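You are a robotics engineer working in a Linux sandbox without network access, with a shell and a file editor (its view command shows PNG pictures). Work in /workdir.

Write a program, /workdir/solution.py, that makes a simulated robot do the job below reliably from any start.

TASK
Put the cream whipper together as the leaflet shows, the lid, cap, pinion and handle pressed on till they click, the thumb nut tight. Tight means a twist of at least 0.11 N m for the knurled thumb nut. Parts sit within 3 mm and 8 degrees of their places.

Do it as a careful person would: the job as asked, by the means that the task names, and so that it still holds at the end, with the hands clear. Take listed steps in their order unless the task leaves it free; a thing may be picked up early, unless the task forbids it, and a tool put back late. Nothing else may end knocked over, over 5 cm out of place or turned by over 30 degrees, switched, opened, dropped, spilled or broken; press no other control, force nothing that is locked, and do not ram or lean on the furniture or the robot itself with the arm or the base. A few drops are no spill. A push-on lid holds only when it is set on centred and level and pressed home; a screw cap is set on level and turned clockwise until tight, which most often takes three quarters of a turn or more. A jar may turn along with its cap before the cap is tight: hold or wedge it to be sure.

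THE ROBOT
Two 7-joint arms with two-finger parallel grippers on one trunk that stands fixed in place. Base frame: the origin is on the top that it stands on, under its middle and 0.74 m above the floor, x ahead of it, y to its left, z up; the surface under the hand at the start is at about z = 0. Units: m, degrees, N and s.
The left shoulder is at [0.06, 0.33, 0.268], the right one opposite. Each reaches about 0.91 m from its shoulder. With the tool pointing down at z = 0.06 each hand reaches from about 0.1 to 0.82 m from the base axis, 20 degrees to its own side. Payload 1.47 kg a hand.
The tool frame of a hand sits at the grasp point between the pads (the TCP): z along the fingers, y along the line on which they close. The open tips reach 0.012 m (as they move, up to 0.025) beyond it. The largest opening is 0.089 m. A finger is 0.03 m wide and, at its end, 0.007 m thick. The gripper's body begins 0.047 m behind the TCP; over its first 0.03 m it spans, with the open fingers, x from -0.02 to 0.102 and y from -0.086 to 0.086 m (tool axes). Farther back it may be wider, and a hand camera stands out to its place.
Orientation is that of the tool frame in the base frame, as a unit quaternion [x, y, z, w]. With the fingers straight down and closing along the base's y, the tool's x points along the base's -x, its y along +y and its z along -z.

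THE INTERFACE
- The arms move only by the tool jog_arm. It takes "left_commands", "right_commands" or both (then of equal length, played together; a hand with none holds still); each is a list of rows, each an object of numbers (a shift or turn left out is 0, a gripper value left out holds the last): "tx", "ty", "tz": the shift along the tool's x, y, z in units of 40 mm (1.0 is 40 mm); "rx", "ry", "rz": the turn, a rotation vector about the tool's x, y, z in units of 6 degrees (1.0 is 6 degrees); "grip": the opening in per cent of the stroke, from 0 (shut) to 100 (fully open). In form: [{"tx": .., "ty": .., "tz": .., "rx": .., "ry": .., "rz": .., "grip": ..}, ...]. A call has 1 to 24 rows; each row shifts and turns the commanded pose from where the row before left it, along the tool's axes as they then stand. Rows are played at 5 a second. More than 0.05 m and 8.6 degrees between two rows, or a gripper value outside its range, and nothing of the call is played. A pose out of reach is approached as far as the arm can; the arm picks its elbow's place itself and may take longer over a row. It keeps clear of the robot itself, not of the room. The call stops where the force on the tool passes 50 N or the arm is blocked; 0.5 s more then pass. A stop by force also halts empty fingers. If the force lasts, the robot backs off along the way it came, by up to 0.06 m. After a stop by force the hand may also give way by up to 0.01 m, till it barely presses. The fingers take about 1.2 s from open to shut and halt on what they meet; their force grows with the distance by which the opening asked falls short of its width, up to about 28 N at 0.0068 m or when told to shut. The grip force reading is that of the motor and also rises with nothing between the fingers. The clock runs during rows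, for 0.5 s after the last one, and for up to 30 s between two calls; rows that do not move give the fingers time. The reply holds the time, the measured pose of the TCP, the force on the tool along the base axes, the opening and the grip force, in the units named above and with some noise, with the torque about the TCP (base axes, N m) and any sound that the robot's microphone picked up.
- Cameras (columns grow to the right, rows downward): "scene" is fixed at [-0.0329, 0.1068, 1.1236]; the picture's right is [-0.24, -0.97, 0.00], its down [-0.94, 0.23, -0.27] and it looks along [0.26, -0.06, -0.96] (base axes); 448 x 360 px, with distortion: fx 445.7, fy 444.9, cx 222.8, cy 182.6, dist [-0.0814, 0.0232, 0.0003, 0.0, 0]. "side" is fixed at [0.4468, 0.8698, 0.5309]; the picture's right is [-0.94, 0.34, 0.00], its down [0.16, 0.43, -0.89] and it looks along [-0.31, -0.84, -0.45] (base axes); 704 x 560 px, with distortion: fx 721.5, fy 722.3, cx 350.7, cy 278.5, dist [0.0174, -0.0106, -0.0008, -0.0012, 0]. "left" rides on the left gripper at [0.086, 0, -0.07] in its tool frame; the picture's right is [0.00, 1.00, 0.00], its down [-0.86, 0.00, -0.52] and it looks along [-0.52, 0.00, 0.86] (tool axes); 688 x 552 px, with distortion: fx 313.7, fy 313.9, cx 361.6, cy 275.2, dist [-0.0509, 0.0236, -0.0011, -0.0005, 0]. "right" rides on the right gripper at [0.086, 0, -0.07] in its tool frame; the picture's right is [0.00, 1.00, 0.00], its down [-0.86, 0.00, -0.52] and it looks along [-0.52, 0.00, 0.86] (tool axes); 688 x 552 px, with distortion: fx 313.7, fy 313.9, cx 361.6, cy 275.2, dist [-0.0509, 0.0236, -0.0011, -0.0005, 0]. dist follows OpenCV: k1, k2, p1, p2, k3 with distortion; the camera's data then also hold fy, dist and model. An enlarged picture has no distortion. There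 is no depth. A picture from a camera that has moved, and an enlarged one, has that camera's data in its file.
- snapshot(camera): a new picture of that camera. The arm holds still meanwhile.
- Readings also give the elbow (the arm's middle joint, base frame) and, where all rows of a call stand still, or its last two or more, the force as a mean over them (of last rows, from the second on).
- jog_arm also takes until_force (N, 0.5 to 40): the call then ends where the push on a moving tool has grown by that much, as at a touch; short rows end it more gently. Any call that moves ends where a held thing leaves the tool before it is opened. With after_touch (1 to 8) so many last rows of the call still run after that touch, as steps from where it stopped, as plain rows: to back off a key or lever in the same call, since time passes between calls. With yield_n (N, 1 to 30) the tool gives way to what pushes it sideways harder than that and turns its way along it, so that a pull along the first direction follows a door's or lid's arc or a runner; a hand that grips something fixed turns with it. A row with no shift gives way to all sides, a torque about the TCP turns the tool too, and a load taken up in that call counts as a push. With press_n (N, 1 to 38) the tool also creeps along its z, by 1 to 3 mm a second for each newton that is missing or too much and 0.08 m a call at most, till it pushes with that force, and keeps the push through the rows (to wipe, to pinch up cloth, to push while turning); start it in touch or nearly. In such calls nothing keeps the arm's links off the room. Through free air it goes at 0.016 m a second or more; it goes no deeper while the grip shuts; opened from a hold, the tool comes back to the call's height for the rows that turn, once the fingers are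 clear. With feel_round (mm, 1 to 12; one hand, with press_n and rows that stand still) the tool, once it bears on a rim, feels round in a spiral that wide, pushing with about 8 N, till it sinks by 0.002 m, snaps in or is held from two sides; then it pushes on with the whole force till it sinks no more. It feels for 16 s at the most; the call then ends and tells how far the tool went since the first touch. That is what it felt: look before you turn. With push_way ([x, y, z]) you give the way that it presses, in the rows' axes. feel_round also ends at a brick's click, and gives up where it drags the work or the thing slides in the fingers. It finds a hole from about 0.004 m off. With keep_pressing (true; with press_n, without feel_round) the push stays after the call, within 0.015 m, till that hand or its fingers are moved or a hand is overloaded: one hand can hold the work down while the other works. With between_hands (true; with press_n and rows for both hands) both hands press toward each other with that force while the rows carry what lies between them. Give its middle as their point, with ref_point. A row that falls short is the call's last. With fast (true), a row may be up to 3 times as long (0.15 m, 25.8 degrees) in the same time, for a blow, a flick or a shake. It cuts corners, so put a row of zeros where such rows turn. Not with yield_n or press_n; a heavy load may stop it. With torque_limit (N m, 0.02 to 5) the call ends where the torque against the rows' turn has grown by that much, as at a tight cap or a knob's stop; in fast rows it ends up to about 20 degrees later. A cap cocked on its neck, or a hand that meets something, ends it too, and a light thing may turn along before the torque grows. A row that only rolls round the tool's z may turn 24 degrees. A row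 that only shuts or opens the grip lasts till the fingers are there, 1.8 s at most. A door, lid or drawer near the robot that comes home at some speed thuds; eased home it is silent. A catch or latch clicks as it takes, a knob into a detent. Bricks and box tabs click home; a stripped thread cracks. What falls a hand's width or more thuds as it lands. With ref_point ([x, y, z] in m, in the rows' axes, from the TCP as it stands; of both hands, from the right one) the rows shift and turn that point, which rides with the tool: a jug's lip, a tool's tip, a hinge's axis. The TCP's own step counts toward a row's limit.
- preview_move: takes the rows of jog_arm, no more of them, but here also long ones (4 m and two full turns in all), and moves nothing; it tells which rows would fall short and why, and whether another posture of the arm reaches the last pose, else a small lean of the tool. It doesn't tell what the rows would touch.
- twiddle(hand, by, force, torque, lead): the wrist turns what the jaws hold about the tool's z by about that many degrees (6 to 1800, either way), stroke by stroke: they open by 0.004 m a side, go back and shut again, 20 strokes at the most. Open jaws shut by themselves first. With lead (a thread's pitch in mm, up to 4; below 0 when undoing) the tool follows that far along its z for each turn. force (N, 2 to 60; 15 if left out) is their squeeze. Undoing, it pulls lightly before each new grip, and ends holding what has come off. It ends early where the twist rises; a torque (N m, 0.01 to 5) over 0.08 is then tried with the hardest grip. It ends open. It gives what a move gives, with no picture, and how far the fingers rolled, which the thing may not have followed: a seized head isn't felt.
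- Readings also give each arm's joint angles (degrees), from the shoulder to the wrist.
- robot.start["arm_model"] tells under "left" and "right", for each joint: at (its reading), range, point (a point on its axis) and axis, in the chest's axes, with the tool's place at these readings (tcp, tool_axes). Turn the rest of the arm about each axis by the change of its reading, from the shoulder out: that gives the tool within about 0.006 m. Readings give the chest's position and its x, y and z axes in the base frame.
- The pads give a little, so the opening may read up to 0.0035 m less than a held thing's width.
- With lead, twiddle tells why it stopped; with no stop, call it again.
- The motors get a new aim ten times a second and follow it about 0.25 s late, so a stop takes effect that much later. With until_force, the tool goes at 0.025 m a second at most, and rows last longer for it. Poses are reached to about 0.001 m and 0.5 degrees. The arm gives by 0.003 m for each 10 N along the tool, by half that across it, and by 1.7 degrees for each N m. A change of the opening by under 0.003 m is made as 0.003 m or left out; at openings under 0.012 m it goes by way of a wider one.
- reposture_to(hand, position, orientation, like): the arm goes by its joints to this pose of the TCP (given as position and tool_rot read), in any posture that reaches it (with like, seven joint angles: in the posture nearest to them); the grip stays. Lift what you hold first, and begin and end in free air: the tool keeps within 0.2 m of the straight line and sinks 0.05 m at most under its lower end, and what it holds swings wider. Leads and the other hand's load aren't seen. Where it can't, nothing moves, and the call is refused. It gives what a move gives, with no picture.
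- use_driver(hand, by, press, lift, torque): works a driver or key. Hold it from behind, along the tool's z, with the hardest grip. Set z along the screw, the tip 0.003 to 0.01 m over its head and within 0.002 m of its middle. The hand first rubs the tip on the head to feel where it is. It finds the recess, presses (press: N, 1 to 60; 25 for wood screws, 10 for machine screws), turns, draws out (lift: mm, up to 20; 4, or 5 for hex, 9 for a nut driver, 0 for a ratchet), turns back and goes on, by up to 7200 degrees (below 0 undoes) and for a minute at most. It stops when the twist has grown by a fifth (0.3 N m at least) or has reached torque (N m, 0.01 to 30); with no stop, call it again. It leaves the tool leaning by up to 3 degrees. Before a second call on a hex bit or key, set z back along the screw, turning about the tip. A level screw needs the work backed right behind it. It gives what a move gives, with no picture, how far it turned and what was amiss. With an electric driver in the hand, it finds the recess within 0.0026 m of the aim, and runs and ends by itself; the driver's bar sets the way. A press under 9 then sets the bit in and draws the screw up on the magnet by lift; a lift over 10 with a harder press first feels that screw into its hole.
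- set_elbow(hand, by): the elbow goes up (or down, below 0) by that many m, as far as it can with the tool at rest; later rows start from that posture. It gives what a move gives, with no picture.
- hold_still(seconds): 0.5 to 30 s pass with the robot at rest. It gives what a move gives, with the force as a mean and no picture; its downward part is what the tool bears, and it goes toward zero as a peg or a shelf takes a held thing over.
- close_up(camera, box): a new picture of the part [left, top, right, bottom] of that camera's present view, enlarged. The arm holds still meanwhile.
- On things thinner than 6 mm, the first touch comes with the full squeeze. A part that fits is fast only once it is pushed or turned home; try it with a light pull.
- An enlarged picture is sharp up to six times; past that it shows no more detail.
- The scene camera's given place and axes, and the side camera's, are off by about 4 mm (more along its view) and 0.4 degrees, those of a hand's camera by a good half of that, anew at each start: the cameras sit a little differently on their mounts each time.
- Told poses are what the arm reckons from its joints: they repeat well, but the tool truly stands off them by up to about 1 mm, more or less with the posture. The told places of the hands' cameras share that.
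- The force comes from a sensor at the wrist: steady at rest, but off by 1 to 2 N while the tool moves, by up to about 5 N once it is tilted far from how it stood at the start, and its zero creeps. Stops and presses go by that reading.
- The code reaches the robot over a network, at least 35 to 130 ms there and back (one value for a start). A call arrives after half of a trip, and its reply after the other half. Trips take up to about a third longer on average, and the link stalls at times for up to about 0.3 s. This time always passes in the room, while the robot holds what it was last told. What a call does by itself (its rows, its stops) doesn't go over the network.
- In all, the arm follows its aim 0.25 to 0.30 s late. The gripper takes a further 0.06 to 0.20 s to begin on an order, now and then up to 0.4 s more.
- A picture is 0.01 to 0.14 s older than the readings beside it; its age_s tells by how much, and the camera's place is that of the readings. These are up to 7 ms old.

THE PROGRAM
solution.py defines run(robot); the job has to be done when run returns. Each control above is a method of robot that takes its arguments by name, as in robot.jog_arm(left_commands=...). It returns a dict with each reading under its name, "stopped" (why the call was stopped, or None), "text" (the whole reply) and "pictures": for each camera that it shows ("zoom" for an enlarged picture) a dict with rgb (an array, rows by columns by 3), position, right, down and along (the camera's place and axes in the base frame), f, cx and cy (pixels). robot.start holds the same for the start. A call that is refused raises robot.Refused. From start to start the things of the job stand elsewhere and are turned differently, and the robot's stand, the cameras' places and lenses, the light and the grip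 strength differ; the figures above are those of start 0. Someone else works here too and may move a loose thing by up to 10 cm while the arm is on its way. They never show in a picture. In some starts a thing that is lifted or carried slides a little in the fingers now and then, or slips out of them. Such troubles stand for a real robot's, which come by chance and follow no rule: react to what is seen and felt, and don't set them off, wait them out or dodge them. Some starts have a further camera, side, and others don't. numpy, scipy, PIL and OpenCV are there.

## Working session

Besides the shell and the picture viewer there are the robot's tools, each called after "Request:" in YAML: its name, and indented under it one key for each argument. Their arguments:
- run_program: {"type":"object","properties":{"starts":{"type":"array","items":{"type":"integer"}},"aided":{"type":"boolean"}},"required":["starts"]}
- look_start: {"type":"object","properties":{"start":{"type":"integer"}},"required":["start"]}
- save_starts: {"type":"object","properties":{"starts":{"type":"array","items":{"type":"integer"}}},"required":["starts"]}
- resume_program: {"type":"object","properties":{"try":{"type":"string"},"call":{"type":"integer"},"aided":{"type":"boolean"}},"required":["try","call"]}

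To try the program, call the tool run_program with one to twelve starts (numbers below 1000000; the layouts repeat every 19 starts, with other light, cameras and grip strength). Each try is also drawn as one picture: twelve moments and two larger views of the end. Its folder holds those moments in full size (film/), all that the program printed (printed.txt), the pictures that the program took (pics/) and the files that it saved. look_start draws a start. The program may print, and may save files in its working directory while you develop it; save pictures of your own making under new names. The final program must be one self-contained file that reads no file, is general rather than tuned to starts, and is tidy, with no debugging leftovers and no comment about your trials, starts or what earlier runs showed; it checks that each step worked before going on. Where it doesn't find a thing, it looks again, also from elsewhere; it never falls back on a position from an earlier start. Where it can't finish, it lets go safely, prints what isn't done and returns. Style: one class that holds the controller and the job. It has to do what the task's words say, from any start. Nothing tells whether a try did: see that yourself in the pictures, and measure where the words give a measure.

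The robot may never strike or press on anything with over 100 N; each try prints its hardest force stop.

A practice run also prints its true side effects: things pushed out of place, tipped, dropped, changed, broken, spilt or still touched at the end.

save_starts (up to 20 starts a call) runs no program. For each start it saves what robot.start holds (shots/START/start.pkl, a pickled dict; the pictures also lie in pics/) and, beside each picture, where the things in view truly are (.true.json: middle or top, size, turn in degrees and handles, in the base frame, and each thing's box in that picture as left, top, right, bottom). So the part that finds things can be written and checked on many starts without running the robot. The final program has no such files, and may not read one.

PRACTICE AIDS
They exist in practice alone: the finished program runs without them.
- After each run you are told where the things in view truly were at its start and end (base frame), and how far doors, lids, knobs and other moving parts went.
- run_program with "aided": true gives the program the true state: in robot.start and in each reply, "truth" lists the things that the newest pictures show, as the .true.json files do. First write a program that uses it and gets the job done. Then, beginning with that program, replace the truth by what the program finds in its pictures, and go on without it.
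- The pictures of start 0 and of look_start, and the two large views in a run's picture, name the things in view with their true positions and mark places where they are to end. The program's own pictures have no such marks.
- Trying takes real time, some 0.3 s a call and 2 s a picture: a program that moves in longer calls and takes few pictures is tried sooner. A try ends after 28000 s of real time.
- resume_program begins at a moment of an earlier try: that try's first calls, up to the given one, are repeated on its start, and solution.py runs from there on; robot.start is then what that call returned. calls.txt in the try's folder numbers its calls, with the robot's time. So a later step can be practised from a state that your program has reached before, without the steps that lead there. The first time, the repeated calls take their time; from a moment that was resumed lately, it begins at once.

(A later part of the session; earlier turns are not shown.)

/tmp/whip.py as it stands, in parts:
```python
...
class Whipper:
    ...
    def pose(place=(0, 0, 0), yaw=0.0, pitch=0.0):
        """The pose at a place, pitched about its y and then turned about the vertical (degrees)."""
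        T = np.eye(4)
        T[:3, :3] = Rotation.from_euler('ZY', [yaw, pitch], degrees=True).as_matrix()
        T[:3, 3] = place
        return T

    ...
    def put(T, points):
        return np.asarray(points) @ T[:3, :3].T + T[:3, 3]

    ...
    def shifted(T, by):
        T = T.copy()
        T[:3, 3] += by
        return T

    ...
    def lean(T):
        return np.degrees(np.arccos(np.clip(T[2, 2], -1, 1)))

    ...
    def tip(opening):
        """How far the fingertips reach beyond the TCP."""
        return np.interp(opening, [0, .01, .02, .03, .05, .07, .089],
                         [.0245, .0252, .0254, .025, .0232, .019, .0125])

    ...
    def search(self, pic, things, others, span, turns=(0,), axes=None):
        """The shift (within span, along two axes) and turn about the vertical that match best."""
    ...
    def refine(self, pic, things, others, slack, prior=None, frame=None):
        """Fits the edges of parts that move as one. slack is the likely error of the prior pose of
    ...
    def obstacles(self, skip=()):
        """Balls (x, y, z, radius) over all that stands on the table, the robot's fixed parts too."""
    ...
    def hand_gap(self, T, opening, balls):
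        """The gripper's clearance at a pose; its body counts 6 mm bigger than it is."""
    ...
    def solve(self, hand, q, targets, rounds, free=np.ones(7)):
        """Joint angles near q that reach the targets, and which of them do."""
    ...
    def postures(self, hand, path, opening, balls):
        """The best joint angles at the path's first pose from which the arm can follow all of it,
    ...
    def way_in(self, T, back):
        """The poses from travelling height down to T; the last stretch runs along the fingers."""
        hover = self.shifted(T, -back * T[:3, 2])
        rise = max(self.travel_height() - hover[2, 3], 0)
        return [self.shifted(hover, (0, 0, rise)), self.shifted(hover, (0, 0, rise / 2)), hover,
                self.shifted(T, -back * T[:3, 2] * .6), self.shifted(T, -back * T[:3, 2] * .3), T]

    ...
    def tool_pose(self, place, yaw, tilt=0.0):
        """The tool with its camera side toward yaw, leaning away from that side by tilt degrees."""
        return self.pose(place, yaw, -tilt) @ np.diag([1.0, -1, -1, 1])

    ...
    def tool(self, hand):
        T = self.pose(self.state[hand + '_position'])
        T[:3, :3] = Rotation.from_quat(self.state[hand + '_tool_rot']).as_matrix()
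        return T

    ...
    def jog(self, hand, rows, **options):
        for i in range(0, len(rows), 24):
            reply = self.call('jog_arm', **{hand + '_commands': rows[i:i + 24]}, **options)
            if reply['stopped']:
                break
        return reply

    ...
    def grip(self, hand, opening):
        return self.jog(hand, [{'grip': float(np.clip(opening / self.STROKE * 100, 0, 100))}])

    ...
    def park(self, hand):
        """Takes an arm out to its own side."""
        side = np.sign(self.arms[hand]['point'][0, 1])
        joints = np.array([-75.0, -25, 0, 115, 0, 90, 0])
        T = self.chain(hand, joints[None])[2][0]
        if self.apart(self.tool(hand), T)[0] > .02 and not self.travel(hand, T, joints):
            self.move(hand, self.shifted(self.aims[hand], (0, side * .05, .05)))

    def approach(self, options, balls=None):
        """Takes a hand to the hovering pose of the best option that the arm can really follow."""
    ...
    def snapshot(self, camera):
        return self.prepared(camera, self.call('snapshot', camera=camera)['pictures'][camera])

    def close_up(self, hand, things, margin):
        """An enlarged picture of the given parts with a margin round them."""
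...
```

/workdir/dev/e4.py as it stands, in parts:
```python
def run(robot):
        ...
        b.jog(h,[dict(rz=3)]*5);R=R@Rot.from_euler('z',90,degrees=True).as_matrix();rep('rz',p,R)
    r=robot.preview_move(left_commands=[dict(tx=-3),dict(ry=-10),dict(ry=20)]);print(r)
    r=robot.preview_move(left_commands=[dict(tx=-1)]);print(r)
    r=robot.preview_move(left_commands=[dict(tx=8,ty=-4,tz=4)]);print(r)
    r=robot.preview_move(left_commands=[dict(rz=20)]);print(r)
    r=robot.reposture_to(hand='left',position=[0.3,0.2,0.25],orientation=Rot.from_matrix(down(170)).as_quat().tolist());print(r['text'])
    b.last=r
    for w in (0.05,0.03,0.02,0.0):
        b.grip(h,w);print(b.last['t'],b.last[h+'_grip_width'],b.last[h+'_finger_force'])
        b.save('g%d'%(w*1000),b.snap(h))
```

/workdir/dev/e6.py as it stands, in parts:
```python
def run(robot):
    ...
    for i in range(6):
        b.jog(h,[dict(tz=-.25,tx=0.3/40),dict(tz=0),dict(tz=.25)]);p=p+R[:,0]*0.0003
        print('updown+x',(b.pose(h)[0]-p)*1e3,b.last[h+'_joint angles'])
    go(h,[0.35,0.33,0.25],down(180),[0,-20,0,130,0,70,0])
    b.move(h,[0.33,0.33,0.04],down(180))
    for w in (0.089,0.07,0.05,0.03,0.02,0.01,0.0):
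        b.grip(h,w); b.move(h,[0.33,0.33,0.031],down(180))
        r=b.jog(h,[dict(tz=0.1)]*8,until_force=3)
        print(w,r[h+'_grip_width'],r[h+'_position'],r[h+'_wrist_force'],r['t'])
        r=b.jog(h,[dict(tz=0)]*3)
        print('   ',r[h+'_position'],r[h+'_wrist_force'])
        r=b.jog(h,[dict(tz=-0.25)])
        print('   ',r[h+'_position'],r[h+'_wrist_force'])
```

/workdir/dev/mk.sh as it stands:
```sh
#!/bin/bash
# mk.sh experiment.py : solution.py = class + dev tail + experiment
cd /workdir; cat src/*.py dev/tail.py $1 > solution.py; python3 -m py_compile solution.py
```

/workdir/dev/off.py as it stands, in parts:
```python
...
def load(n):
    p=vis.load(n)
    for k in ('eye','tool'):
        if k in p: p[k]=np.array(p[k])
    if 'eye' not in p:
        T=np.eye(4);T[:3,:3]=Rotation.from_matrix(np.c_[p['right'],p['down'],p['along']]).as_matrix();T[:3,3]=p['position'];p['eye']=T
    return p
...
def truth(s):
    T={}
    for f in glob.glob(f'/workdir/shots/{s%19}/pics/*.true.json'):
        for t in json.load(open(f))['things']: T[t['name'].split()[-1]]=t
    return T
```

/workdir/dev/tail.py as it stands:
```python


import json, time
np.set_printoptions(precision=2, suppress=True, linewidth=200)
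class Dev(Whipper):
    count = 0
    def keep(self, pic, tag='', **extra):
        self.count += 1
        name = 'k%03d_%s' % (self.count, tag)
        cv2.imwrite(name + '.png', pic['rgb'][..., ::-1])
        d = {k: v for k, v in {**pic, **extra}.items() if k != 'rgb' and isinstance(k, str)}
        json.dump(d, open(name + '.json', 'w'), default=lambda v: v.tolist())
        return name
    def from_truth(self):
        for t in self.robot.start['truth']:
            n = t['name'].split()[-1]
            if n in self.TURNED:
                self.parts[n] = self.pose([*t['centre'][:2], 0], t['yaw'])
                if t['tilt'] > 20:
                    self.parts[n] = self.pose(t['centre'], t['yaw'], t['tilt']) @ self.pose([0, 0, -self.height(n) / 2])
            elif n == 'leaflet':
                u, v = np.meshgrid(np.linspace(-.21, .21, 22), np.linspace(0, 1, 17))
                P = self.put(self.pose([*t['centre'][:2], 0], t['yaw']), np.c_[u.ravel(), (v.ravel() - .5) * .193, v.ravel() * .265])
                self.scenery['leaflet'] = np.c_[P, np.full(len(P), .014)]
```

View /workdir/v/a.png

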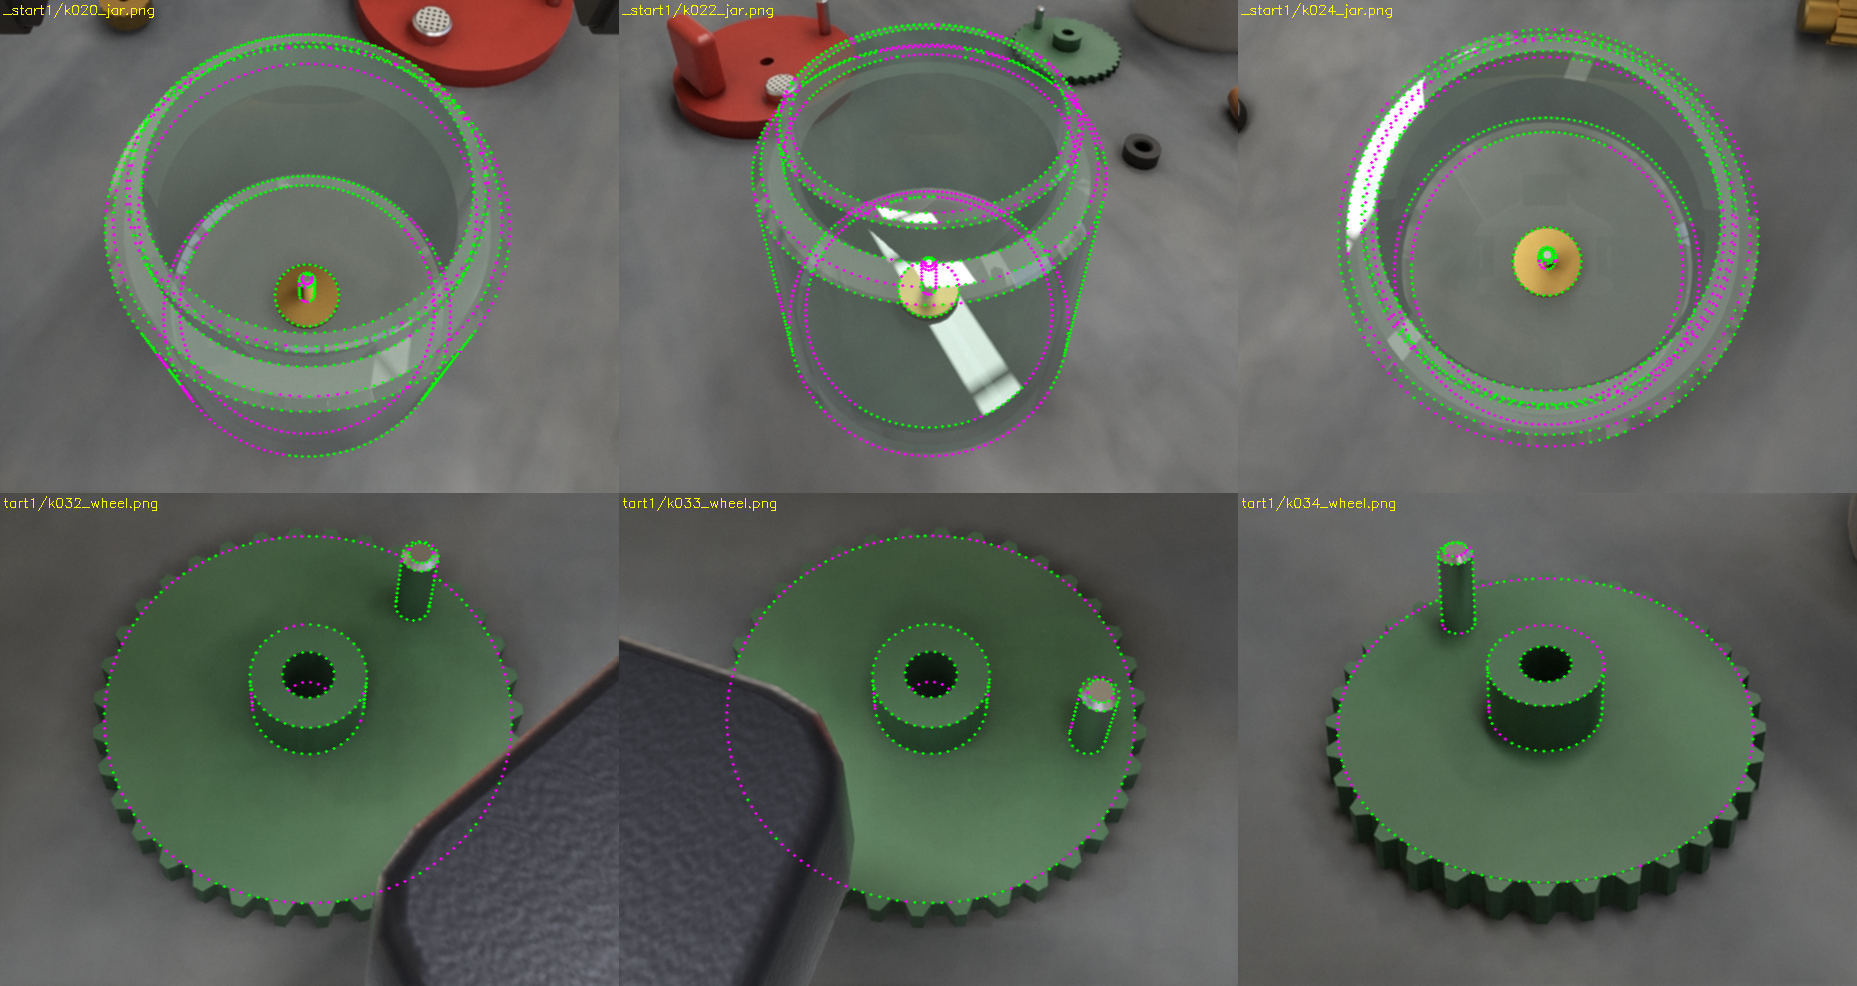

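```bash
cd /workdir && cat > src/a_head.py <<'EOF'
"""Assembles the cream whipper with two arms, guided by the hand cameras and the wrist force."""
import functools
import heapq
import itertools

import cv2
import numpy as np
from scipy.spatial.transform import Rotation


class Whipper:
    """Controller and job. Poses are 4 x 4 matrices; lengths are in m, those of the tables in mm."""

    class Setback(Exception):
        """A step did not work out."""

    # Shapes, each in its own frame with z up from its foot.
    # Turned pieces are (x, y, closed profile of (radius, z)).
    TURNED = {
        'jar': [(0, 0, ((0, 0), (58.2, 0), (58.2, 89.5), (55.2, 92.5), (48.2, 92.5), (48.2, 106.8),
                        (47.2, 107.8), (44.1, 107.8), (51.1, 4), (0, 4))),
                (0, 0, ((0, 6.3), (12.8, 6.8), (3, 6.8), (3, 23.3), (2, 24.3), (0, 24.3)))],
        'dasher': [(0, 0, ((0, 0), (9, 0), (9, 93), (7, 95), (4, 95), (4, 121.5), (2.5, 123), (0, 123)))],
        'ring': [(0, 0, ((48.8, 0), (57.2, 0), (57.2, 6.5), (50.3, 6.5), (48.8, 5)))],
        'lid': [(0, 0, ((53, 0), (56, 0), (56, 13.5), (4.3, 13.5), (4.3, 10.5), (53, 10.5))),
                (-12, -36, ((0, 13.5), (9.5, 13.5), (9.5, 21.2), (0, 22))),
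                (46, 0, ((0, 13.5), (3.9, 13.5), (3.9, 39.5), (2.9, 39.5), (2.9, 51.7), (2.1, 52.5), (0, 52.5)))],
        'cap': [(0, 0, ((0, 0), (13.45, 0), (13.45, 15), (11.4, 17), (0, 17)))],
        'pinion': [(0, 0, ((0, 9), (4.1, 9), (4.1, 1.3), (5.4, 0), (9.8, 0), (9.8, 16), (7.5, 16), (7.5, 27),
                           (6.5, 28), (0, 28)))],
        'spacer': [(0, 0, ((4.3, 1), (5.3, 0), (9.5, 0), (9.5, 9), (5.3, 9), (4.3, 8)))],
        'wheel': [(0, 0, ((4.3, 0), (20, 0), (34.6, 6), (9.5, 6), (9.5, 16), (4.3, 16))),
                  (27, 0, ((0, 6), (3, 6), (3, 22), (2, 23), (0, 23)))],
        'nut': [(0, 0, ((3.25, 0), (7, 0), (7, 3.8), (12.55, 3.8), (12.55, 15), (3.25, 15)))],
        'handle': [(0, 0, ((0, 9), (3.2, 9), (3.2, 1.2), (4.4, 0), (7.5, 0), (7.5, 18), (10.2, 36), (9.3, 46.6),
                           (7.9, 48.7), (3.8, 50.6), (0, 51)))],
    }
    # Blocks are (middle, half sizes, radius of their edges).
    BLOCKS = {
        'dasher': [((0, 0, 28), (38, 2.5, 28), 2.2), ((0, 0, 28), (2.5, 38, 28), 2.2)],
        'lid': [((-39, 7, 34.2), (7, 18.8, 20.6), 5)],
    }
    CLEAR = ('jar',)
    # The turn after which a part that is not round looks the same again.
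    PERIODS = {'dasher': 90, 'lid': 360, 'wheel': 360}

    # The leaflet's steps: what a part goes on, where its foot ends there, and how far it slides on.
    STEPS = {
        'dasher': ('jar', (0, 0, 6.8), 17.5),
        'ring': ('jar', (0, 0, 92.5), 15.3),
        'lid': ('jar', (0, 0, 98.5), 21),
        'cap': ('lid', (-12, -36, 13.5), 9),
        'pinion': ('lid', (0, 0, 14), 17.5),
        'spacer': ('lid', (46, 0, 13.5), 39),
        'wheel': ('lid', (46, 0, 22.5), 30),
        'nut': ('lid', (46, 0, 39.5), 13),
        'handle': ('wheel', (27, 0, 6.5), 16.5),
    }
    # Where the fingertips hold an upright part, and its width there.
    GRIPS = {
        'dasher': ((0, 0, 74), 18),
        'ring': ((53, 0, 2), 8.4),
        'lid': ((-39, 7, 27), 14),
        'cap': ((0, 0, 5), 27),
        'pinion': ((0, 0, 4), 19.6),
        'spacer': ((0, 0, 2), 19),
        'wheel': ((0, 0, 8), 19),
        'nut': ((0, 0, 7), 25),
        'handle': ((0, 0, 28), 20),
    }

    HANDS = ('left', 'right')
    STROKE = .089
EOF
cat > src/f_look.py <<'EOF'

    # ------------------------------------------------------------------ keeping track of the parts

    def where(self, name):
        if self.held and self.held[1] == name:
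            return self.tool(self.held[0]) @ self.held[2]
        return self.parts[name]

    def in_view(self, skip):
        """The parts other than those given, with their poses."""
        names = [*self.parts, *(self.held[1:2] if self.held else ())]
        return [(name, self.where(name)) for name in names if name not in skip]

    def fit(self, pic, things, span, slack, turns=(0,), frame=None):
        """Searches round the given poses and fits: the first part's pose and the share of edges found."""
        others = self.in_view([name for name, _ in things])
        move = self.search(pic, things, others, span, turns, None if frame is None else frame.T[::2])
        return self.refine(pic, [(name, move @ T) for name, T in things], others, slack, things[0][1], frame)

    def measure(self, hand, name, span=.005):
        """Measures anew a part that rests on the table; tells whether it is still about there."""
        T = self.parts[name]
        turned = name in self.PERIODS or self.lean(T) > 20
        pic = self.close_up(hand, [(name, T)], span + .004)
        T, share = self.fit(pic, [(name, T)], span, [5, 5, .3, .1, .1, 8 * turned], (-8, 0, 8) if turned else (0,))
        self.note('measure', pic, [(name, T)], share)
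        if share > .3:
            self.parts[name] = T
        return share > .3

    def measure_whipper(self, hand, span=.005):
        """Measures anew the parts that are put together so far, as one thing."""
        lead = 'lid' if 'lid' in self.built else 'jar'
        names = [name for name in (lead, 'ring') if name in self.built]
        things = [(name, self.parts[name]) for name in names]
        pic = self.close_up(hand, things, span + .002)
        turned = lead == 'lid'
        T, share = self.fit(pic, things, span, [5, 5, .7, .2, .2, 8 * turned], (-8, -4, 0, 4, 8) if turned else (0,))
        move = T @ np.linalg.inv(self.parts[lead])
        self.note('whipper', pic, [(n, move @ P) for n, P in things], share)
        if share > .25:
            self.parts.update({name: move @ self.parts[name] for name in self.built})
        return share > .25

    def measure_load(self):
        """Measures how the carried part lies in the fingers."""
        hand, name, own = self.held
        pic = self.close_up(hand, [(name, self.where(name))], .008)
        slack = [2, .4, 2, .7, 4, 1.5 * (name in self.PERIODS)]
        T, share = self.fit(pic, [(name, pic['tool'] @ own)], .003, slack, frame=pic['tool'][:3, :3])
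        self.note('load', pic, [(name, T)], share)
        if share > .3:
            self.held = hand, name, np.linalg.inv(pic['tool']) @ T
        return share > .3

    def calibrate(self, hand):
        """Finds how a hand's camera sits on its mount, from views of one big part all round."""
        base = self.arms[hand]['point'][0, :2]
        for name in sorted(('lid', 'ring'), key=lambda n: abs(np.linalg.norm(self.parts[n][:2, 3] - base) - .35)):
            slopes, places = [], []
            for height, yaws in ((.26, (0, 120, 240)), (.14, (240, 120, 0))):
                for yaw in yaws:
                    place = (*self.parts[name][:2, 3], height)
                    if not self.approach([dict(hand=hand, tool=self.tool_pose(place, yaw + off), opening=self.STROKE,
                                               back=0, cost=abs(off) / 30) for off in range(-45, 46, 15)]):
                        continue
                    pic = self.close_up(hand, [(name, self.parts[name])], .012)
                    T, share = self.fit(pic, [(name, self.parts[name])], .008, [8, 8, 8, .3, .3, 5 * (name == 'lid')])
                    self.note('calibrate', pic, [(name, T)], share)
                    if share > .5:
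                        axes, ray = pic['eye'][:3, :3], T[:3, 3] - pic['eye'][:3, 3]
                        slopes.append(np.c_[axes * .003, np.cross(axes.T, ray).T * .006, -np.eye(3)[:, :2]])
                        places.append(T[:3, 3] - self.parts[name][:3, 3] * [1, 1, 0])
            if len(places) < 5:
                continue
            A, b = np.vstack(slopes), -np.hstack(places)
            x = np.linalg.solve(A.T @ A + np.eye(8) * .0002 ** 2, A.T @ b)
            print('calibration', hand, x[:3] * 3, np.degrees(x[3:6] * .006), ((A @ x - b) * 1000).round(2))
            if np.abs(A @ x - b).max() < .001:
                correction = self.pose(x[:3] * .003)
                correction[:3, :3] = Rotation.from_rotvec(x[3:6] * .006).as_matrix()
                self.corrections[hand] = self.corrections[hand] @ correction
                return True
        return False
EOF
cat > src/g_handle.py <<'EOF'

    # ------------------------------------------------------------------ picking up and setting down

    def by_tips(self, place, yaw, tilt, opening):
        """The tool pose with the middle of the fingertips at a place."""
        return self.tool_pose(place, yaw, tilt) @ self.pose((0, 0, -self.tip(opening)))

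    def top_grasps(self, name):
        """Ways to take an upright part from straight above."""
        place, width = (np.array(value) / 1000 for value in self.GRIPS[name])
        T = self.parts[name]
        if name == 'ring':
            tools = [T @ self.pose(yaw=a) @ self.by_tips(place, yaw, 0, width)
                     for a in range(0, 360, 15) for yaw in (90, -90)]
        else:
            yaws = {'lid': (90, -90), 'wheel': (0, 20, -20, 160, 180, 200)}.get(name, range(0, 360, 15))
            tools = [T @ self.by_tips(place, yaw, 0, width) for yaw in yaws]
        return [self.grasp(hand, name, tool, width) for hand in self.HANDS for tool in tools]

    def grasp(self, hand, name, tool, width, cost=0.0):
        back = max(self.height(name) - tool[2, 3] + .045, .05)
        return dict(hand=hand, tool=tool, width=width, opening=width + .014, back=back, cost=cost,
                    own=np.linalg.inv(tool) @ self.parts[name])

    def seat(self, name):
        parent, place, _ = self.STEPS[name]
        P = self.parts[parent]
        return self.pose(self.put(P, np.array(place) / 1000), self.yaw(P))

    def seatings(self, hand, name, own, width):
        """Ways to bring a part that lies so in the fingers to its seat."""
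        yaws = {'wheel': (0,)}.get(name, range(0, 360, 15))
        return [dict(hand=hand, tool=self.seat(name) @ self.pose(yaw=yaw) @ np.linalg.inv(own), yaw=yaw,
                     opening=width + .008, back=self.STEPS[name][2] / 1000 + .012, cost=0) for yaw in yaws]

    def pick(self, name, options):
        """Takes a part by the best of the given grasps and lifts it a little."""
        o = self.approach(options, self.obstacles([name]))
        if not o:
            raise self.Setback(f'no way to reach the {name}')
        hand = o['hand']
        if not self.measure(hand, name):
            raise self.Setback(f'the {name} is not where it was')
        T = self.parts[name] @ np.linalg.inv(o['own'])
        self.steer(hand, T @ self.pose((0, 0, .012 - o['back'])))
        if not self.steer(hand, T, step=.004, until_force=5):
            raise self.Setback(f'the fingers met something on the way to the {name}')
        self.grip(hand, 0)
        print('grip', name, self.opening(hand), o['width'], self.state[hand + '_finger_force'], self.state[hand + '_wrist_force'])
        if not -.005 < self.opening(hand) - o['width'] < .003:
            raise self.Setback(f'the fingers missed the {name}')
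        self.held = hand, name, self.pose((0, (np.linalg.inv(self.tool(hand)) @ T)[1, 3] * -1, 0)) @ np.linalg.inv(self.tool(hand)) @ self.parts.pop(name)
        self.move(hand, self.shifted(self.aims[hand], (0, 0, .025)), step=.008)
        return o

    def steer(self, hand, T, **options):
        """Moves to T, making up for how far the tool now stands off its aim sideways."""
        off = self.aims[hand][:3, 3] - self.tool(hand)[:3, 3]
        return self.move(hand, self.shifted(T, off * [1, 1, 0] * 0), **options)

    def let_go(self, opening):
        hand, name, _ = self.held
        self.parts[name], self.held = self.where(name), None
        self.grip(hand, opening)
EOF
python3 - <<'EOF'
s=open('/workdir/dev/tail.py').read()
s+='''    def note(self, tag, pic, things, share):
        n, T = things[0]
        name = self.keep(pic, tag + '_' + n, things=things, share=share, others=self.in_view([n for n, _ in things]))
        line = f'{name} share {share:.2f} at {T[:3, 3] * 1000} lean {self.lean(T):.1f} yaw {self.yaw(T):.1f}'
        if tag == 'load':
            a, b = self.held[2], np.linalg.inv(pic['tool']) @ T
            line += f' own {b[:3, 3] * 1000} change {(b[:3, 3] - a[:3, 3]) * 1000} rot {np.degrees(Rotation.from_matrix(b[:3, :3] @ a[:3, :3].T).as_rotvec())}'
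        print(line)
    def tell(self, hand, tag=''):
        s = self.state
        print(tag, 't', s['t'], 'pos', np.array(s[hand + '_position']) * 1000, 'F', s[hand + '_wrist_force'], 'M', s[hand + '_ft_torque'], 'w', s[hand + '_grip_width'], '|', s['stopped'], '|', [l for l in s['text'].split('\\n') if not l.startswith(('left_', 'right_', 'chest', 't:'))])
'''
open('/workdir/dev/tail.py','w').write(s)
EOF
cat > dev/e8.py <<'EOF'
def bring(w, name):
    o = w.pick(name, w.top_grasps(name)); hand = o['hand']
    w.measure_load()
    s = w.approach(w.seatings(hand, name, w.held[2], o['width']))
    w.measure_load(); w.measure_whipper(hand)
    seat = w.seat(name) @ w.pose(yaw=s['yaw'])
    T = seat @ np.linalg.inv(w.held[2])
    depth = w.STEPS[name][2] / 1000
    w.move(hand, w.shifted(T, (0, 0, depth + .004)), step=.004)
    print('miss', (w.where(name)[:3, 3] - seat[:3, 3]) * 1000)
    return hand, T, seat, o
def run(robot):
    w = Dev(robot); w.from_truth()
    w.park('left'); w.park('right')
    for h in w.HANDS: w.calibrate(h)
    for name in ('dasher', 'ring', 'lid'):
        hand, T, seat, o = bring(w, name)
        w.move(hand, w.shifted(T, (0, 0, -.002)), step=.002, until_force=4); w.tell(hand, 'touch')
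        print('miss', (w.where(name)[:3, 3] - seat[:3, 3]) * 1000)
        w.keep(w.snapshot(hand), 'down')
        if name == 'lid':
            for f in (10, 20, 30):
                w.jog(hand, [{}] * 8, press_n=f); w.tell(hand, f'press {f}')
                print('miss', (w.where(name)[:3, 3] - seat[:3, 3]) * 1000)
                w.aims[hand] = w.tool(hand)
        w.let_go(o['width'] + .008); w.tell(hand, 'open')
        w.move(hand, w.shifted(w.aims[hand], (0, 0, .06)))
        pic = w.close_up(hand, [(name, seat)], .012)
        P, share = w.fit(pic, [(name, seat)], .004, [3, 3, 5, 4, 4, 5 * (name in w.PERIODS)])
        w.note('seated', pic, [(name, P)], share)
        w.parts[name] = P; w.built.append(name)
EOF
bash dev/mk.sh dev/e8.py
```

```text
(no output)
```

Request:
run_program:
  starts: [1]
  aided: true

```text
start 1: the program crashed; ended at 79 s after 65 calls; force stops 0; side effects: none; picture: runs/009_start1/film.png
truly, at the start (base frame, m): whipper jar middle [0.296, 0.096, 0.055], turned 125.0 degrees; wooden dasher middle [0.221, 0.271, 0.062], turned -87.0 degrees; rubber sealing ring middle [0.271, 0.428, 0.004], turned 175.0 degrees; black spacer middle [0.154, 0.082, 0.005], turned 160.0 degrees; crank wheel middle [0.123, -0.014, 0.012], turned -84.0 degrees; whipper lid middle [0.308, -0.087, 0.028], turned -165.0 degrees; strainer cap middle [0.458, -0.112, 0.009], turned -171.0 degrees; brass pinion middle [0.348, 0.24, 0.01], turned -156.0 degrees; knurled thumb nut middle [0.454, 0.009, 0.008], turned 91.0 degrees; crank handle middle [0.083, 0.101, 0.009], turned 124.0 degrees; whipper leaflet middle [0.608, 0.083, 0.133], turned -93.0 degrees
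truly, at the end (base frame, m): whipper jar middle [0.296, 0.096, 0.055], turned 125.0 degrees; wooden dasher middle [0.221, 0.271, 0.062], turned -87.0 degrees; rubber sealing ring middle [0.271, 0.428, 0.004], turned 175.0 degrees; black spacer middle [0.154, 0.082, 0.005], turned 160.0 degrees; crank wheel middle [0.123, -0.014, 0.012], turned -84.0 degrees; whipper lid middle [0.308, -0.087, 0.028], turned -165.0 degrees; strainer cap middle [0.458, -0.112, 0.009], turned -171.0 degrees; brass pinion middle [0.348, 0.24, 0.01], turned -156.0 degrees; knurled thumb nut middle [0.454, 0.009, 0.008], turned 91.0 degrees; crank handle middle [0.083, 0.101, 0.009], turned 124.0 degrees; whipper leaflet middle [0.608, 0.083, 0.133], turned -93.0 degrees
k001_calibrate_ring share 0.92 at [270.76 428.47  -0.41] lean 0.1 yaw 175.0
k002_calibrate_ring share 0.93 at [271.95 426.99  -0.07] lean 0.0 yaw 175.0
k003_calibrate_ring share 0.92 at [272.89 428.7   -0.48] lean 0.0 yaw 175.0
k004_calibrate_ring share 0.92 at [272.83 428.77  -0.43] lean 0.1 yaw 175.0
k005_calibrate_ring share 0.92 at [271.48 426.64   0.22] lean 0.0 yaw 175.0
k006_calibrate_ring share 0.94 at [270.63 429.18   0.02] lean 0.1 yaw 175.0
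calibration left [ 1.48 -0.99 -0.76] [-0.03 -0.14 -0.11] [ 0.05 -0.15 -0.22  0.1   0.02  0.12  0.18 -0.09 -0.29 -0.23  0.11 -0.24 -0.08 -0.08  0.42 -0.01  0.19  0.21]
k007_calibrate_lid share 0.87 at [305.77 -84.45  -1.9 ] lean 0.0 yaw -164.7
k008_calibrate_lid share 0.87 at [305.98 -90.28  -1.69] lean 0.1 yaw -164.6
k009_calibrate_lid share 0.86 at [310.59 -87.31  -2.1 ] lean 0.1 yaw -164.7
k010_calibrate_lid share 0.90 at [310.83 -86.08  -2.1 ] lean 0.1 yaw -164.6
k011_calibrate_lid share 0.88 at [305.67 -90.28  -2.01] lean 0.0 yaw -164.6
k012_calibrate_lid share 0.89 at [305.43 -84.36  -1.95] lean 0.1 yaw -164.6
calibration right [ 3.15 -1.01 -2.71] [-0.1  -0.04 -0.09] [ 0.07  0.04  0.06  0.14 -0.13  0.27 -0.09 -0.12 -0.14  0.07  0.12 -0.14 -0.12  0.13 -0.06 -0.07 -0.03  0.01]
Traceback (most recent call last):
  File "solution.py", line 881, in run
    hand, T, seat, o = bring(w, name)
                       ~~~~~^^^^^^^^^
  File "solution.py", line 866, in bring
    o = w.pick(name, w.top_grasps(name)); hand = o['hand']
  File "solution.py", line 805, in pick
    raise self.Setback(f'no way to reach the {name}')
<run_path>.Whipper.Setback: no way to reach the dasher
```

```bash
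cd /workdir && tail -5 runs/009_start1/calls.txt | cut -c1-250; cat >> dev/off.py <<'EOF'
class Fake:
    Refused=Exception
    def __init__(s,n): s.start=pickle.load(open(f'/workdir/shots/{n}/start.pkl','rb'))
def world(n):
    w=Whipper(Fake(n))
    for k,t in truth(n).items():
        if k in w.TURNED and k not in ('bowl',):
            w.parts[k]=w.pose([*t['centre'][:2],0],t['yaw'])
            if t['tilt']>20: w.parts[k]=w.pose(t['centre'],t['yaw'],t['tilt'])@w.pose([0,0,-w.height(k)/2])
        elif k=='leaflet':
            u, v = np.meshgrid(np.linspace(-.21, .21, 22), np.linspace(0, 1, 17))
            P = w.put(w.pose([*t['centre'][:2], 0], t['yaw']), np.c_[u.ravel(), (v.ravel() - .5) * .193, v.ravel() * .265])
            w.scenery['leaflet'] = np.c_[P, np.full(len(P), .014)]
    return w
EOF
cat > dev/t.py <<'EOF'
from off import *
w=world(1)
o=w.top_grasps('dasher'); b=w.obstacles(['dasher'])
for k in o[:24:4]:
    path=w.way_in(k['tool'],k['back'])
    print(k['back'],[round(w.hand_gap(T,k['opening'],b),4) for T in path], w.postures(k['hand'],path,k['opening'],b))
print(path[0],path[2],path[-1])
EOF
python3 dev/t.py
```

```text
53 74.2 s reposture_to
54 74.2 s preview_move
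55 75.5 s jog_arm
56 75.5 s close_up
57 77.9 s jog_arm
0.06864000000000002 [0.02, 0.02, 0.02, 0.02, 0.02, 0.02] (array([ 83.03, -91.24, -36.19, 161.67, -37.88, 105.92, -15.11]), np.float64(2.7085199757479663))
0.06864000000000002 [0.02, 0.02, 0.02, 0.02, 0.02, 0.02] (array([ 82.96, -91.19, -36.21, 161.66, -37.89, 105.87,  44.81]), np.float64(2.7041738216335602))
0.06864000000000002 [0.02, 0.02, 0.02, 0.02, 0.02, 0.02] (array([ 82.9 , -91.2 , -36.21, 161.66, -37.89, 105.88, 104.76]), np.float64(2.70509402104694))
0.06864000000000002 [0.02, 0.02, 0.02, 0.02, 0.02, 0.02] (array([ 82.91, -91.26, -36.19, 161.67, -37.88, 105.94, 164.77]), np.float64(2.710359815084008))
0.06864000000000003 [0.02, np.float64(0.0122), np.float64(0.0042), np.float64(0.0026), np.float64(0.0026), np.float64(0.0026)] None
0.06864000000000002 [0.02, 0.02, 0.02, 0.02, 0.02, 0.02] (array([ 83.04, -91.3 , -36.17, 161.68, -37.87, 105.97, -75.1 ]), np.float64(2.71378461776418))
[[-0.84 -0.54  0.    0.22]
 [-0.54  0.84  0.    0.27]
 [ 0.    0.   -1.    0.21]
 [ 0.    0.    0.    1.  ]] [[-0.84 -0.54  0.    0.22]
 [-0.54  0.84  0.    0.27]
 [ 0.    0.   -1.    0.17]
 [ 0.    0.    0.    1.  ]] [[-0.84 -0.54  0.    0.22]
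 [-0.54  0.84  0.    0.27]
 [ 0.    0.   -1.    0.1 ]
 [ 0.    0.    0.    1.  ]]
```

```bash
cd /workdir && cat >> dev/tail.py <<'EOF'
    def call(self, control, **arguments):
        try:
            reply = super().call(control, **arguments)
        except self.robot.Refused as e:
            print('REFUSED', control, {k: np.round(v, 3) if k in ('position', 'like', 'orientation') else v for k, v in arguments.items() if 'commands' not in k}, e, 'now', self.state[arguments.get('hand', 'left') + '_joint angles'])
            raise
        extra = [l for l in reply['text'].split('\n') if l and not l.startswith(('left_', 'right_', 'chest', 't:'))]
        if control not in ('snapshot', 'close_up') and (reply['stopped'] or extra): print('   >', control, reply['t'], reply['stopped'], extra)
        return reply
EOF
bash dev/mk.sh dev/e8.py; tail -12 runs/009_start1/calls.txt
```

```text
46 61.3 s close_up
47 62.9 s jog_arm
48 68.1 s reposture_to
49 68.2 s preview_move
50 69.4 s jog_arm
51 69.5 s close_up
52 71.0 s jog_arm
53 74.2 s reposture_to
54 74.2 s preview_move
55 75.5 s jog_arm
56 75.5 s close_up
57 77.9 s jog_arm
```

Request:
run_program:
  starts: [1]
  aided: true

```text
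start 1: the program crashed; ended at 80 s after 65 calls; force stops 0; side effects: none; picture: runs/010_start1/film.png
truly, at the start (base frame, m): whipper jar middle [0.296, 0.096, 0.055], turned 125.0 degrees; wooden dasher middle [0.221, 0.271, 0.062], turned -87.0 degrees; rubber sealing ring middle [0.271, 0.428, 0.004], turned 175.0 degrees; black spacer middle [0.154, 0.082, 0.005], turned 160.0 degrees; crank wheel middle [0.123, -0.014, 0.012], turned -84.0 degrees; whipper lid middle [0.308, -0.087, 0.028], turned -165.0 degrees; strainer cap middle [0.458, -0.112, 0.009], turned -171.0 degrees; brass pinion middle [0.348, 0.24, 0.01], turned -156.0 degrees; knurled thumb nut middle [0.454, 0.009, 0.008], turned 91.0 degrees; crank handle middle [0.083, 0.101, 0.009], turned 124.0 degrees; whipper leaflet middle [0.608, 0.083, 0.133], turned -93.0 degrees
truly, at the end (base frame, m): whipper jar middle [0.296, 0.096, 0.055], turned 125.0 degrees; wooden dasher middle [0.221, 0.271, 0.062], turned -87.0 degrees; rubber sealing ring middle [0.271, 0.428, 0.004], turned 175.0 degrees; black spacer middle [0.154, 0.082, 0.005], turned 160.0 degrees; crank wheel middle [0.123, -0.014, 0.012], turned -84.0 degrees; whipper lid middle [0.308, -0.087, 0.028], turned -165.0 degrees; strainer cap middle [0.458, -0.112, 0.009], turned -171.0 degrees; brass pinion middle [0.348, 0.24, 0.01], turned -156.0 degrees; knurled thumb nut middle [0.454, 0.009, 0.008], turned 91.0 degrees; crank handle middle [0.083, 0.101, 0.009], turned 124.0 degrees; whipper leaflet middle [0.608, 0.083, 0.133], turned -93.0 degrees
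1.26,  -0.  ,  77.09,   0.  ,  71.65, 131.96]), 'orientation': array([ 0.88, -0.48,  0.  ,  0.  ])} it found no way there; nothing moved now [41.8, -22.9, 2.5, 142.5, 1.1, 60.3, 43.4]
REFUSED reposture_to {'hand': 'right', 'position': array([0.22, 0.27, 0.21]), 'like': array([ 74.96,  31.28,  -0.  ,  77.07,   0.  ,  71.66, 116.96]), 'orientation': array([ 0.93, -0.36,  0.  ,  0.  ])} it found no way there; nothing moved now [41.8, -22.9, 2.5, 142.5, 1.1, 60.3, 43.4]
REFUSED reposture_to {'hand': 'right', 'position': array([0.22, 0.27, 0.21]), 'like': array([ 74.97,  31.29,  -0.  ,  77.05,   0.  ,  71.67, 101.97]), 'orientation': array([ 0.97, -0.23,  0.  ,  0.  ])} it found no way there; nothing moved now [41.8, -22.9, 2.5, 142.5, 1.1, 60.3, 43.4]
REFUSED reposture_to {'hand': 'right', 'position': array([0.22, 0.27, 0.21]), 'like': array([74.97, 31.3 , -0.  , 77.03,  0.  , 71.67, 86.97]), 'orientation': array([ 0.99, -0.1 ,  0.  ,  0.  ])} it found no way there; nothing moved now [41.8, -22.9, 2.5, 142.5, 1.1, 60.3, 43.4]
REFUSED reposture_to {'hand': 'right', 'position': array([0.22, 0.27, 0.21]), 'like': array([74.98, 31.31, -0.  , 77.02,  0.  , 71.68, 71.98]), 'orientation': array([1.  , 0.03, 0.  , 0.  ])} it found no way there; nothing moved now [41.8, -22.9, 2.5, 142.5, 1.1, 60.3, 43.4]
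REFUSED reposture_to {'hand': 'right', 'position': array([0.22, 0.27, 0.21]), 'like': array([  74.97,   31.16,   -0.  ,   77.25,    0.  ,   71.59, -138.03]), 'orientation': array([-0.28,  0.96,  0.  ,  0.  ])} it found no way there; nothing moved now [41.8, -22.9, 2.5, 142.5, 1.1, 60.3, 43.4]
REFUSED reposture_to {'hand': 'right', 'position': array([0.22, 0.27, 0.21]), 'like': array([74.99, 31.3 , -0.  , 77.02,  0.  , 71.68, 56.99]), 'orientation': array([0.99, 0.16, 0.  , 0.  ])} it found no way there; nothing moved now [41.8, -22.9, 2.5, 142.5, 1.1, 60.3, 43.4]
Traceback (most recent call last):
  File "solution.py", line 890, in run
    hand, T, seat, o = bring(w, name)
                       ~~~~~^^^^^^^^^
  File "solution.py", line 875, in bring
    o = w.pick(name, w.top_grasps(name)); hand = o['hand']
  File "solution.py", line 805, in pick
    raise self.Setback(f'no way to reach the {name}')
<run_path>.Whipper.Setback: no way to reach the dasher
```

```bash
cd /workdir && cat > dev/e9.py <<'EOF'
def run(robot):
    w = Dev(robot); w.from_truth()
    w.park('left'); w.park('right')
    print(w.state['text'])
    def probe(hand, A, B, tag, n=20):
        o = w.approach([dict(hand=hand, tool=A, opening=.089, back=0, cost=0)], np.array([[9, 9, 9, 0.]]))
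        if not o: print(tag, 'no start'); return
        rows = w.rows(A, B, np.linalg.norm(A[:3, 3] - B[:3, 3]) / (n - .5))
        t = robot.preview_move(**{hand + '_commands': rows})['text']
        print(tag, len(rows), t[:420].replace('\n', ' '))
    for yaw in (0, 160, -90):
        probe('right', w.tool_pose((.34, .23, .25), yaw), w.tool_pose((.14, .30, .25), yaw), f'to left shoulder yaw {yaw}')
    for yaw in (0, 90, 180):
        probe('right', w.tool_pose((.25, 0, .25), yaw), w.tool_pose((.05, 0, .25), yaw), f'to mast yaw {yaw}')
    for yaw in (0, 90):
        probe('right', w.tool_pose((.25, .16, .25), yaw), w.tool_pose((.0, .16, .25), yaw), f'to jar2 yaw {yaw}')
    for yaw in (0, 90, 180):
        probe('right', w.tool_pose((.36, -.33, .22), yaw), w.tool_pose((.16, -.33, .22), yaw), f'to own base yaw {yaw}')
    for yaw in (0, 90):
        probe('right', w.tool_pose((.36, -.33, .22), yaw), w.tool_pose((.16, -.33, .03), yaw), f'to own base low yaw {yaw}')
EOF
bash dev/mk.sh dev/e9.py
```

```text
(no output)
```

Request:
run_program:
  starts: [1]
  aided: true

```text
start 1: the program ran to its end; ended at 67 s after 54 calls; force stops 0; side effects: none; picture: runs/011_start1/film.png
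truly, at the start (base frame, m): whipper jar middle [0.296, 0.096, 0.055], turned 125.0 degrees; wooden dasher middle [0.221, 0.271, 0.062], turned -87.0 degrees; rubber sealing ring middle [0.271, 0.428, 0.004], turned 175.0 degrees; black spacer middle [0.154, 0.082, 0.005], turned 160.0 degrees; crank wheel middle [0.123, -0.014, 0.012], turned -84.0 degrees; whipper lid middle [0.308, -0.087, 0.028], turned -165.0 degrees; strainer cap middle [0.458, -0.112, 0.009], turned -171.0 degrees; brass pinion middle [0.348, 0.24, 0.01], turned -156.0 degrees; knurled thumb nut middle [0.454, 0.009, 0.008], turned 91.0 degrees; crank handle middle [0.083, 0.101, 0.009], turned 124.0 degrees; whipper leaflet middle [0.608, 0.083, 0.133], turned -93.0 degrees
truly, at the end (base frame, m): whipper jar middle [0.296, 0.096, 0.055], turned 125.0 degrees; wooden dasher middle [0.221, 0.271, 0.062], turned -87.0 degrees; rubber sealing ring middle [0.271, 0.428, 0.004], turned 175.0 degrees; black spacer middle [0.154, 0.082, 0.005], turned 160.0 degrees; crank wheel middle [0.123, -0.014, 0.012], turned -84.0 degrees; whipper lid middle [0.308, -0.087, 0.028], turned -165.0 degrees; strainer cap middle [0.458, -0.112, 0.009], turned -171.0 degrees; brass pinion middle [0.348, 0.24, 0.01], turned -156.0 degrees; knurled thumb nut middle [0.454, 0.009, 0.008], turned 91.0 degrees; crank handle middle [0.083, 0.101, 0.009], turned 124.0 degrees; cream pancheon middle [0.632, -0.41, 0.04], turned -90.0 degrees
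grees about the base axes)
   > jog_arm 41.6 None ["right joints allow a turn about the tool's z of: [110.0, -250.0]"]
to jar2 yaw 0 20 right hand would fall short: row 6, 7, 8, 9, 10, 11, 12, 13, 14, 15, 16, 17, 18, 19, 20 (row 6: the arm would meet the other arm; short by 0.009 m and 0.0 degrees; another posture of the arm reaches the last pose)
   > jog_arm 45.2 None ["right joints allow a turn about the tool's z of: [200.0, -150.0]"]
to jar2 yaw 90 20 right hand would fall short: row 5, 6, 7, 8, 9, 10, 11, 12, 13, 14, 15, 16, 17, 18, 19, 20 (row 5: the arm would meet the other arm; short by 0.012 m and 0.0 degrees; no clear posture reaches the last pose from here; it does with the tool turned by [30.0, 0.0, 0.0] degrees about the base axes)
   > jog_arm 48.5 None ["right joints allow a turn about the tool's z of: [250.0, -250.0]"]
to own base yaw 0 20 right hand would fall short: row 19, 20 (row 19: the arm would meet the robot's body; short by 0.006 m and 0.0 degrees; no clear posture reaches the last pose from here; it does with the tool turned by [-11.0, 11.0, 0.0] degrees about the base axes)
   > jog_arm 52.1 None ["right joints allow a turn about the tool's z of: [340.0, -160.0]"]
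to own base yaw 90 20 right hand would fall short: row 15, 16, 17, 18, 19, 20 (row 15: the arm would meet the robot's body; short by 0.004 m and 0.0 degrees; no clear posture reaches the last pose from here)
   > jog_arm 58.8 None ["right joints allow a turn about the tool's z of: [70.0, -360.0]"]
to own base yaw 180 20 right hand would fall short: row 13, 14, 15, 16, 17, 18, 19, 20 (row 13: the arm would meet the robot's body; short by 0.008 m and 0.0 degrees; no clear posture reaches the last pose from here; it does with the tool turned by [0.0, 30.0, 0.0] degrees about the base axes)
   > jog_arm 63.7 None ["right joints allow a turn about the tool's z of: [250.0, -250.0]"]
to own base low yaw 0 20 right hand would fall short: row 15, 16, 17, 18, 19, 20 (row 15: joint 2, 4 at its end (1 is at the shoulder); short by 0.005 m and 0.0 degrees; no clear posture reaches the last pose from here; it does with the tool turned by [-21.0, 21.0, 0.0] degrees about the base axes)
   > jog_arm 67.3 None ["right joints allow a turn about the tool's z of: [340.0, -160.0]"]
to own base low yaw 90 20 right hand would fall short: row 15, 16, 17, 18, 19, 20 (row 15: the arm would meet the robot's body; short by 0.014 m and 0.0 degrees; no clear posture reaches the last pose from here)
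```

```bash
cd /workdir && cut -c1-520 runs/011_start1/printed.txt
```

```text
t: 7.3
left_position: [0.1481, 0.6603, 0.3861]
left_tool_rot: [0.793, 0.609, 0.0, 0.002]
left_wrist_force: [0.3, 0.0, -0.1]
left_ft_torque: [0.01, 0.04, 0.0]
left_grip_width: 0.0889
left_finger_force: 0.0
left_joint angles: [-72.6, -25.0, -1.9, 115.0, -0.6, 90.1, 0.6]
left_elbow: [0.0351, 0.2581, 0.556]
right_position: [0.1475, -0.6609, 0.3865]
right_tool_rot: [0.793, -0.609, 0.001, -0.001]
right_wrist_force: [0.0, 0.0, 0.0]
right_ft_torque: [0.0, 0.01, 0.0]
right_grip_width: 0.0889
right_finger_force: 0.1
right_joint angles: [-72.3, -25.0, -2.1, 114.9, -0.9, 90.1, 0.8]
right_elbow: [0.035, -0.2581, 0.5561]
chest position: [-0.0002, -0.0001, 0.268]
chest axes: [[1.0, -0.0001, 0.0], [0.0001, 1.0, 0.0], [0.0, 0.0, 1.0]]
   > jog_arm 13.4 None ["right joints allow a turn about the tool's z of: [120.0, -250.0]"]
to left shoulder yaw 0 20 right hand would fall short: row 10, 11, 12, 13, 14, 15, 16, 17, 18, 19, 20 (row 10: the arm would meet the other arm; short by 0.005 m and 0.0 degrees; no clear posture reaches the last pose from here)
   > jog_arm 18.4 None ["right joints allow a turn about the tool's z of: [290.0, -90.0]"]
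to left shoulder yaw 160 20 right hand would fall short: row 5, 6, 7, 8, 9, 10, 11, 12, 13, 14, 15, 16, 17, 18, 19, 20 (row 5: the arm would meet the other arm; short by 0.004 m and 0.0 degrees; no clear posture reaches the last pose from here)
   > jog_arm 25.1 None ["right joints allow a turn about the tool's z of: [20.0, -350.0]"]
to left shoulder yaw -90 20 right hand would fall short: row 7, 8, 9, 10, 11, 12, 13, 14, 15, 16, 17, 18, 19, 20 (row 7: the arm would meet the other arm; short by 0.004 m and 0.0 degrees; no clear posture reaches the last pose from here)
   > jog_arm 28.7 None ["right joints allow a turn about the tool's z of: [120.0, -290.0]"]
to mast yaw 0 20 every row is in reach
   > jog_arm 32.3 None ["right joints allow a turn about the tool's z of: [250.0, -150.0]"]
to mast yaw 90 20 every row is in reach
   > jog_arm 35.9 None ["right joints allow a turn about the tool's z of: [340.0, -60.0]"]
to mast yaw 180 20 right hand would fall short: row 19, 20 (row 19: the arm would meet the robot's body; short by 0.007 m and 0.0 degrees; no clear posture reaches the last pose from here; it does with the tool turned by [-11.0, 11.0, 0.0] degrees about the base axes)
   > jog_arm 41.6 None ["right joints allow a turn about the tool's z of: [110.0, -250.0]"]
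to jar2 yaw 0 20 right hand would fall short: row 6, 7, 8, 9, 10, 11, 12, 13, 14, 15, 16, 17, 18, 19, 20 (row 6: the arm would meet the other arm; short by 0.009 m and 0.0 degrees; another posture of the arm reaches the last pose)
   > jog_arm 45.2 None ["right joints allow a turn about the tool's z of: [200.0, -150.0]"]
to jar2 yaw 90 20 right hand would fall short: row 5, 6, 7, 8, 9, 10, 11, 12, 13, 14, 15, 16, 17, 18, 19, 20 (row 5: the arm would meet the other arm; short by 0.012 m and 0.0 degrees; no clear posture reaches the last pose from here; it does with the tool turned by [30.0, 0.0, 0.0] degrees about the base axes)
   > jog_arm 48.5 None ["right joints allow a turn about the tool's z of: [250.0, -250.0]"]
to own base yaw 0 20 right hand would fall short: row 19, 20 (row 19: the arm would meet the robot's body; short by 0.006 m and 0.0 degrees; no clear posture reaches the last pose from here; it does with the tool turned by [-11.0, 11.0, 0.0] degrees about the base axes)
   > jog_arm 52.1 None ["right joints allow a turn about the tool's z of: [340.0, -160.0]"]
to own base yaw 90 20 right hand would fall short: row 15, 16, 17, 18, 19, 20 (row 15: the arm would meet the robot's body; short by 0.004 m and 0.0 degrees; no clear posture reaches the last pose from here)
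   > jog_arm 58.8 None ["right joints allow a turn about the tool's z of: [70.0, -360.0]"]
to own base yaw 180 20 right hand would fall short: row 13, 14, 15, 16, 17, 18, 19, 20 (row 13: the arm would meet the robot's body; short by 0.008 m and 0.0 degrees; no clear posture reaches the last pose from here; it does with the tool turned by [0.0, 30.0, 0.0] degrees about the base axes)
   > jog_arm 63.7 None ["right joints allow a turn about the tool's z of: [250.0, -250.0]"]
to own base low yaw 0 20 right hand would fall short: row 15, 16, 17, 18, 19, 20 (row 15: joint 2, 4 at its end (1 is at the shoulder); short by 0.005 m and 0.0 degrees; no clear posture reaches the last pose from here; it does with the tool turned by [-21.0, 21.0, 0.0] degrees about the base axes)
   > jog_arm 67.3 None ["right joints allow a turn about the tool's z of: [340.0, -160.0]"]
to own base low yaw 90 20 right hand would fall short: row 15, 16, 17, 18, 19, 20 (row 15: the arm would meet the robot's body; short by 0.014 m and 0.0 degrees; no clear posture reaches the last pose from here)
```

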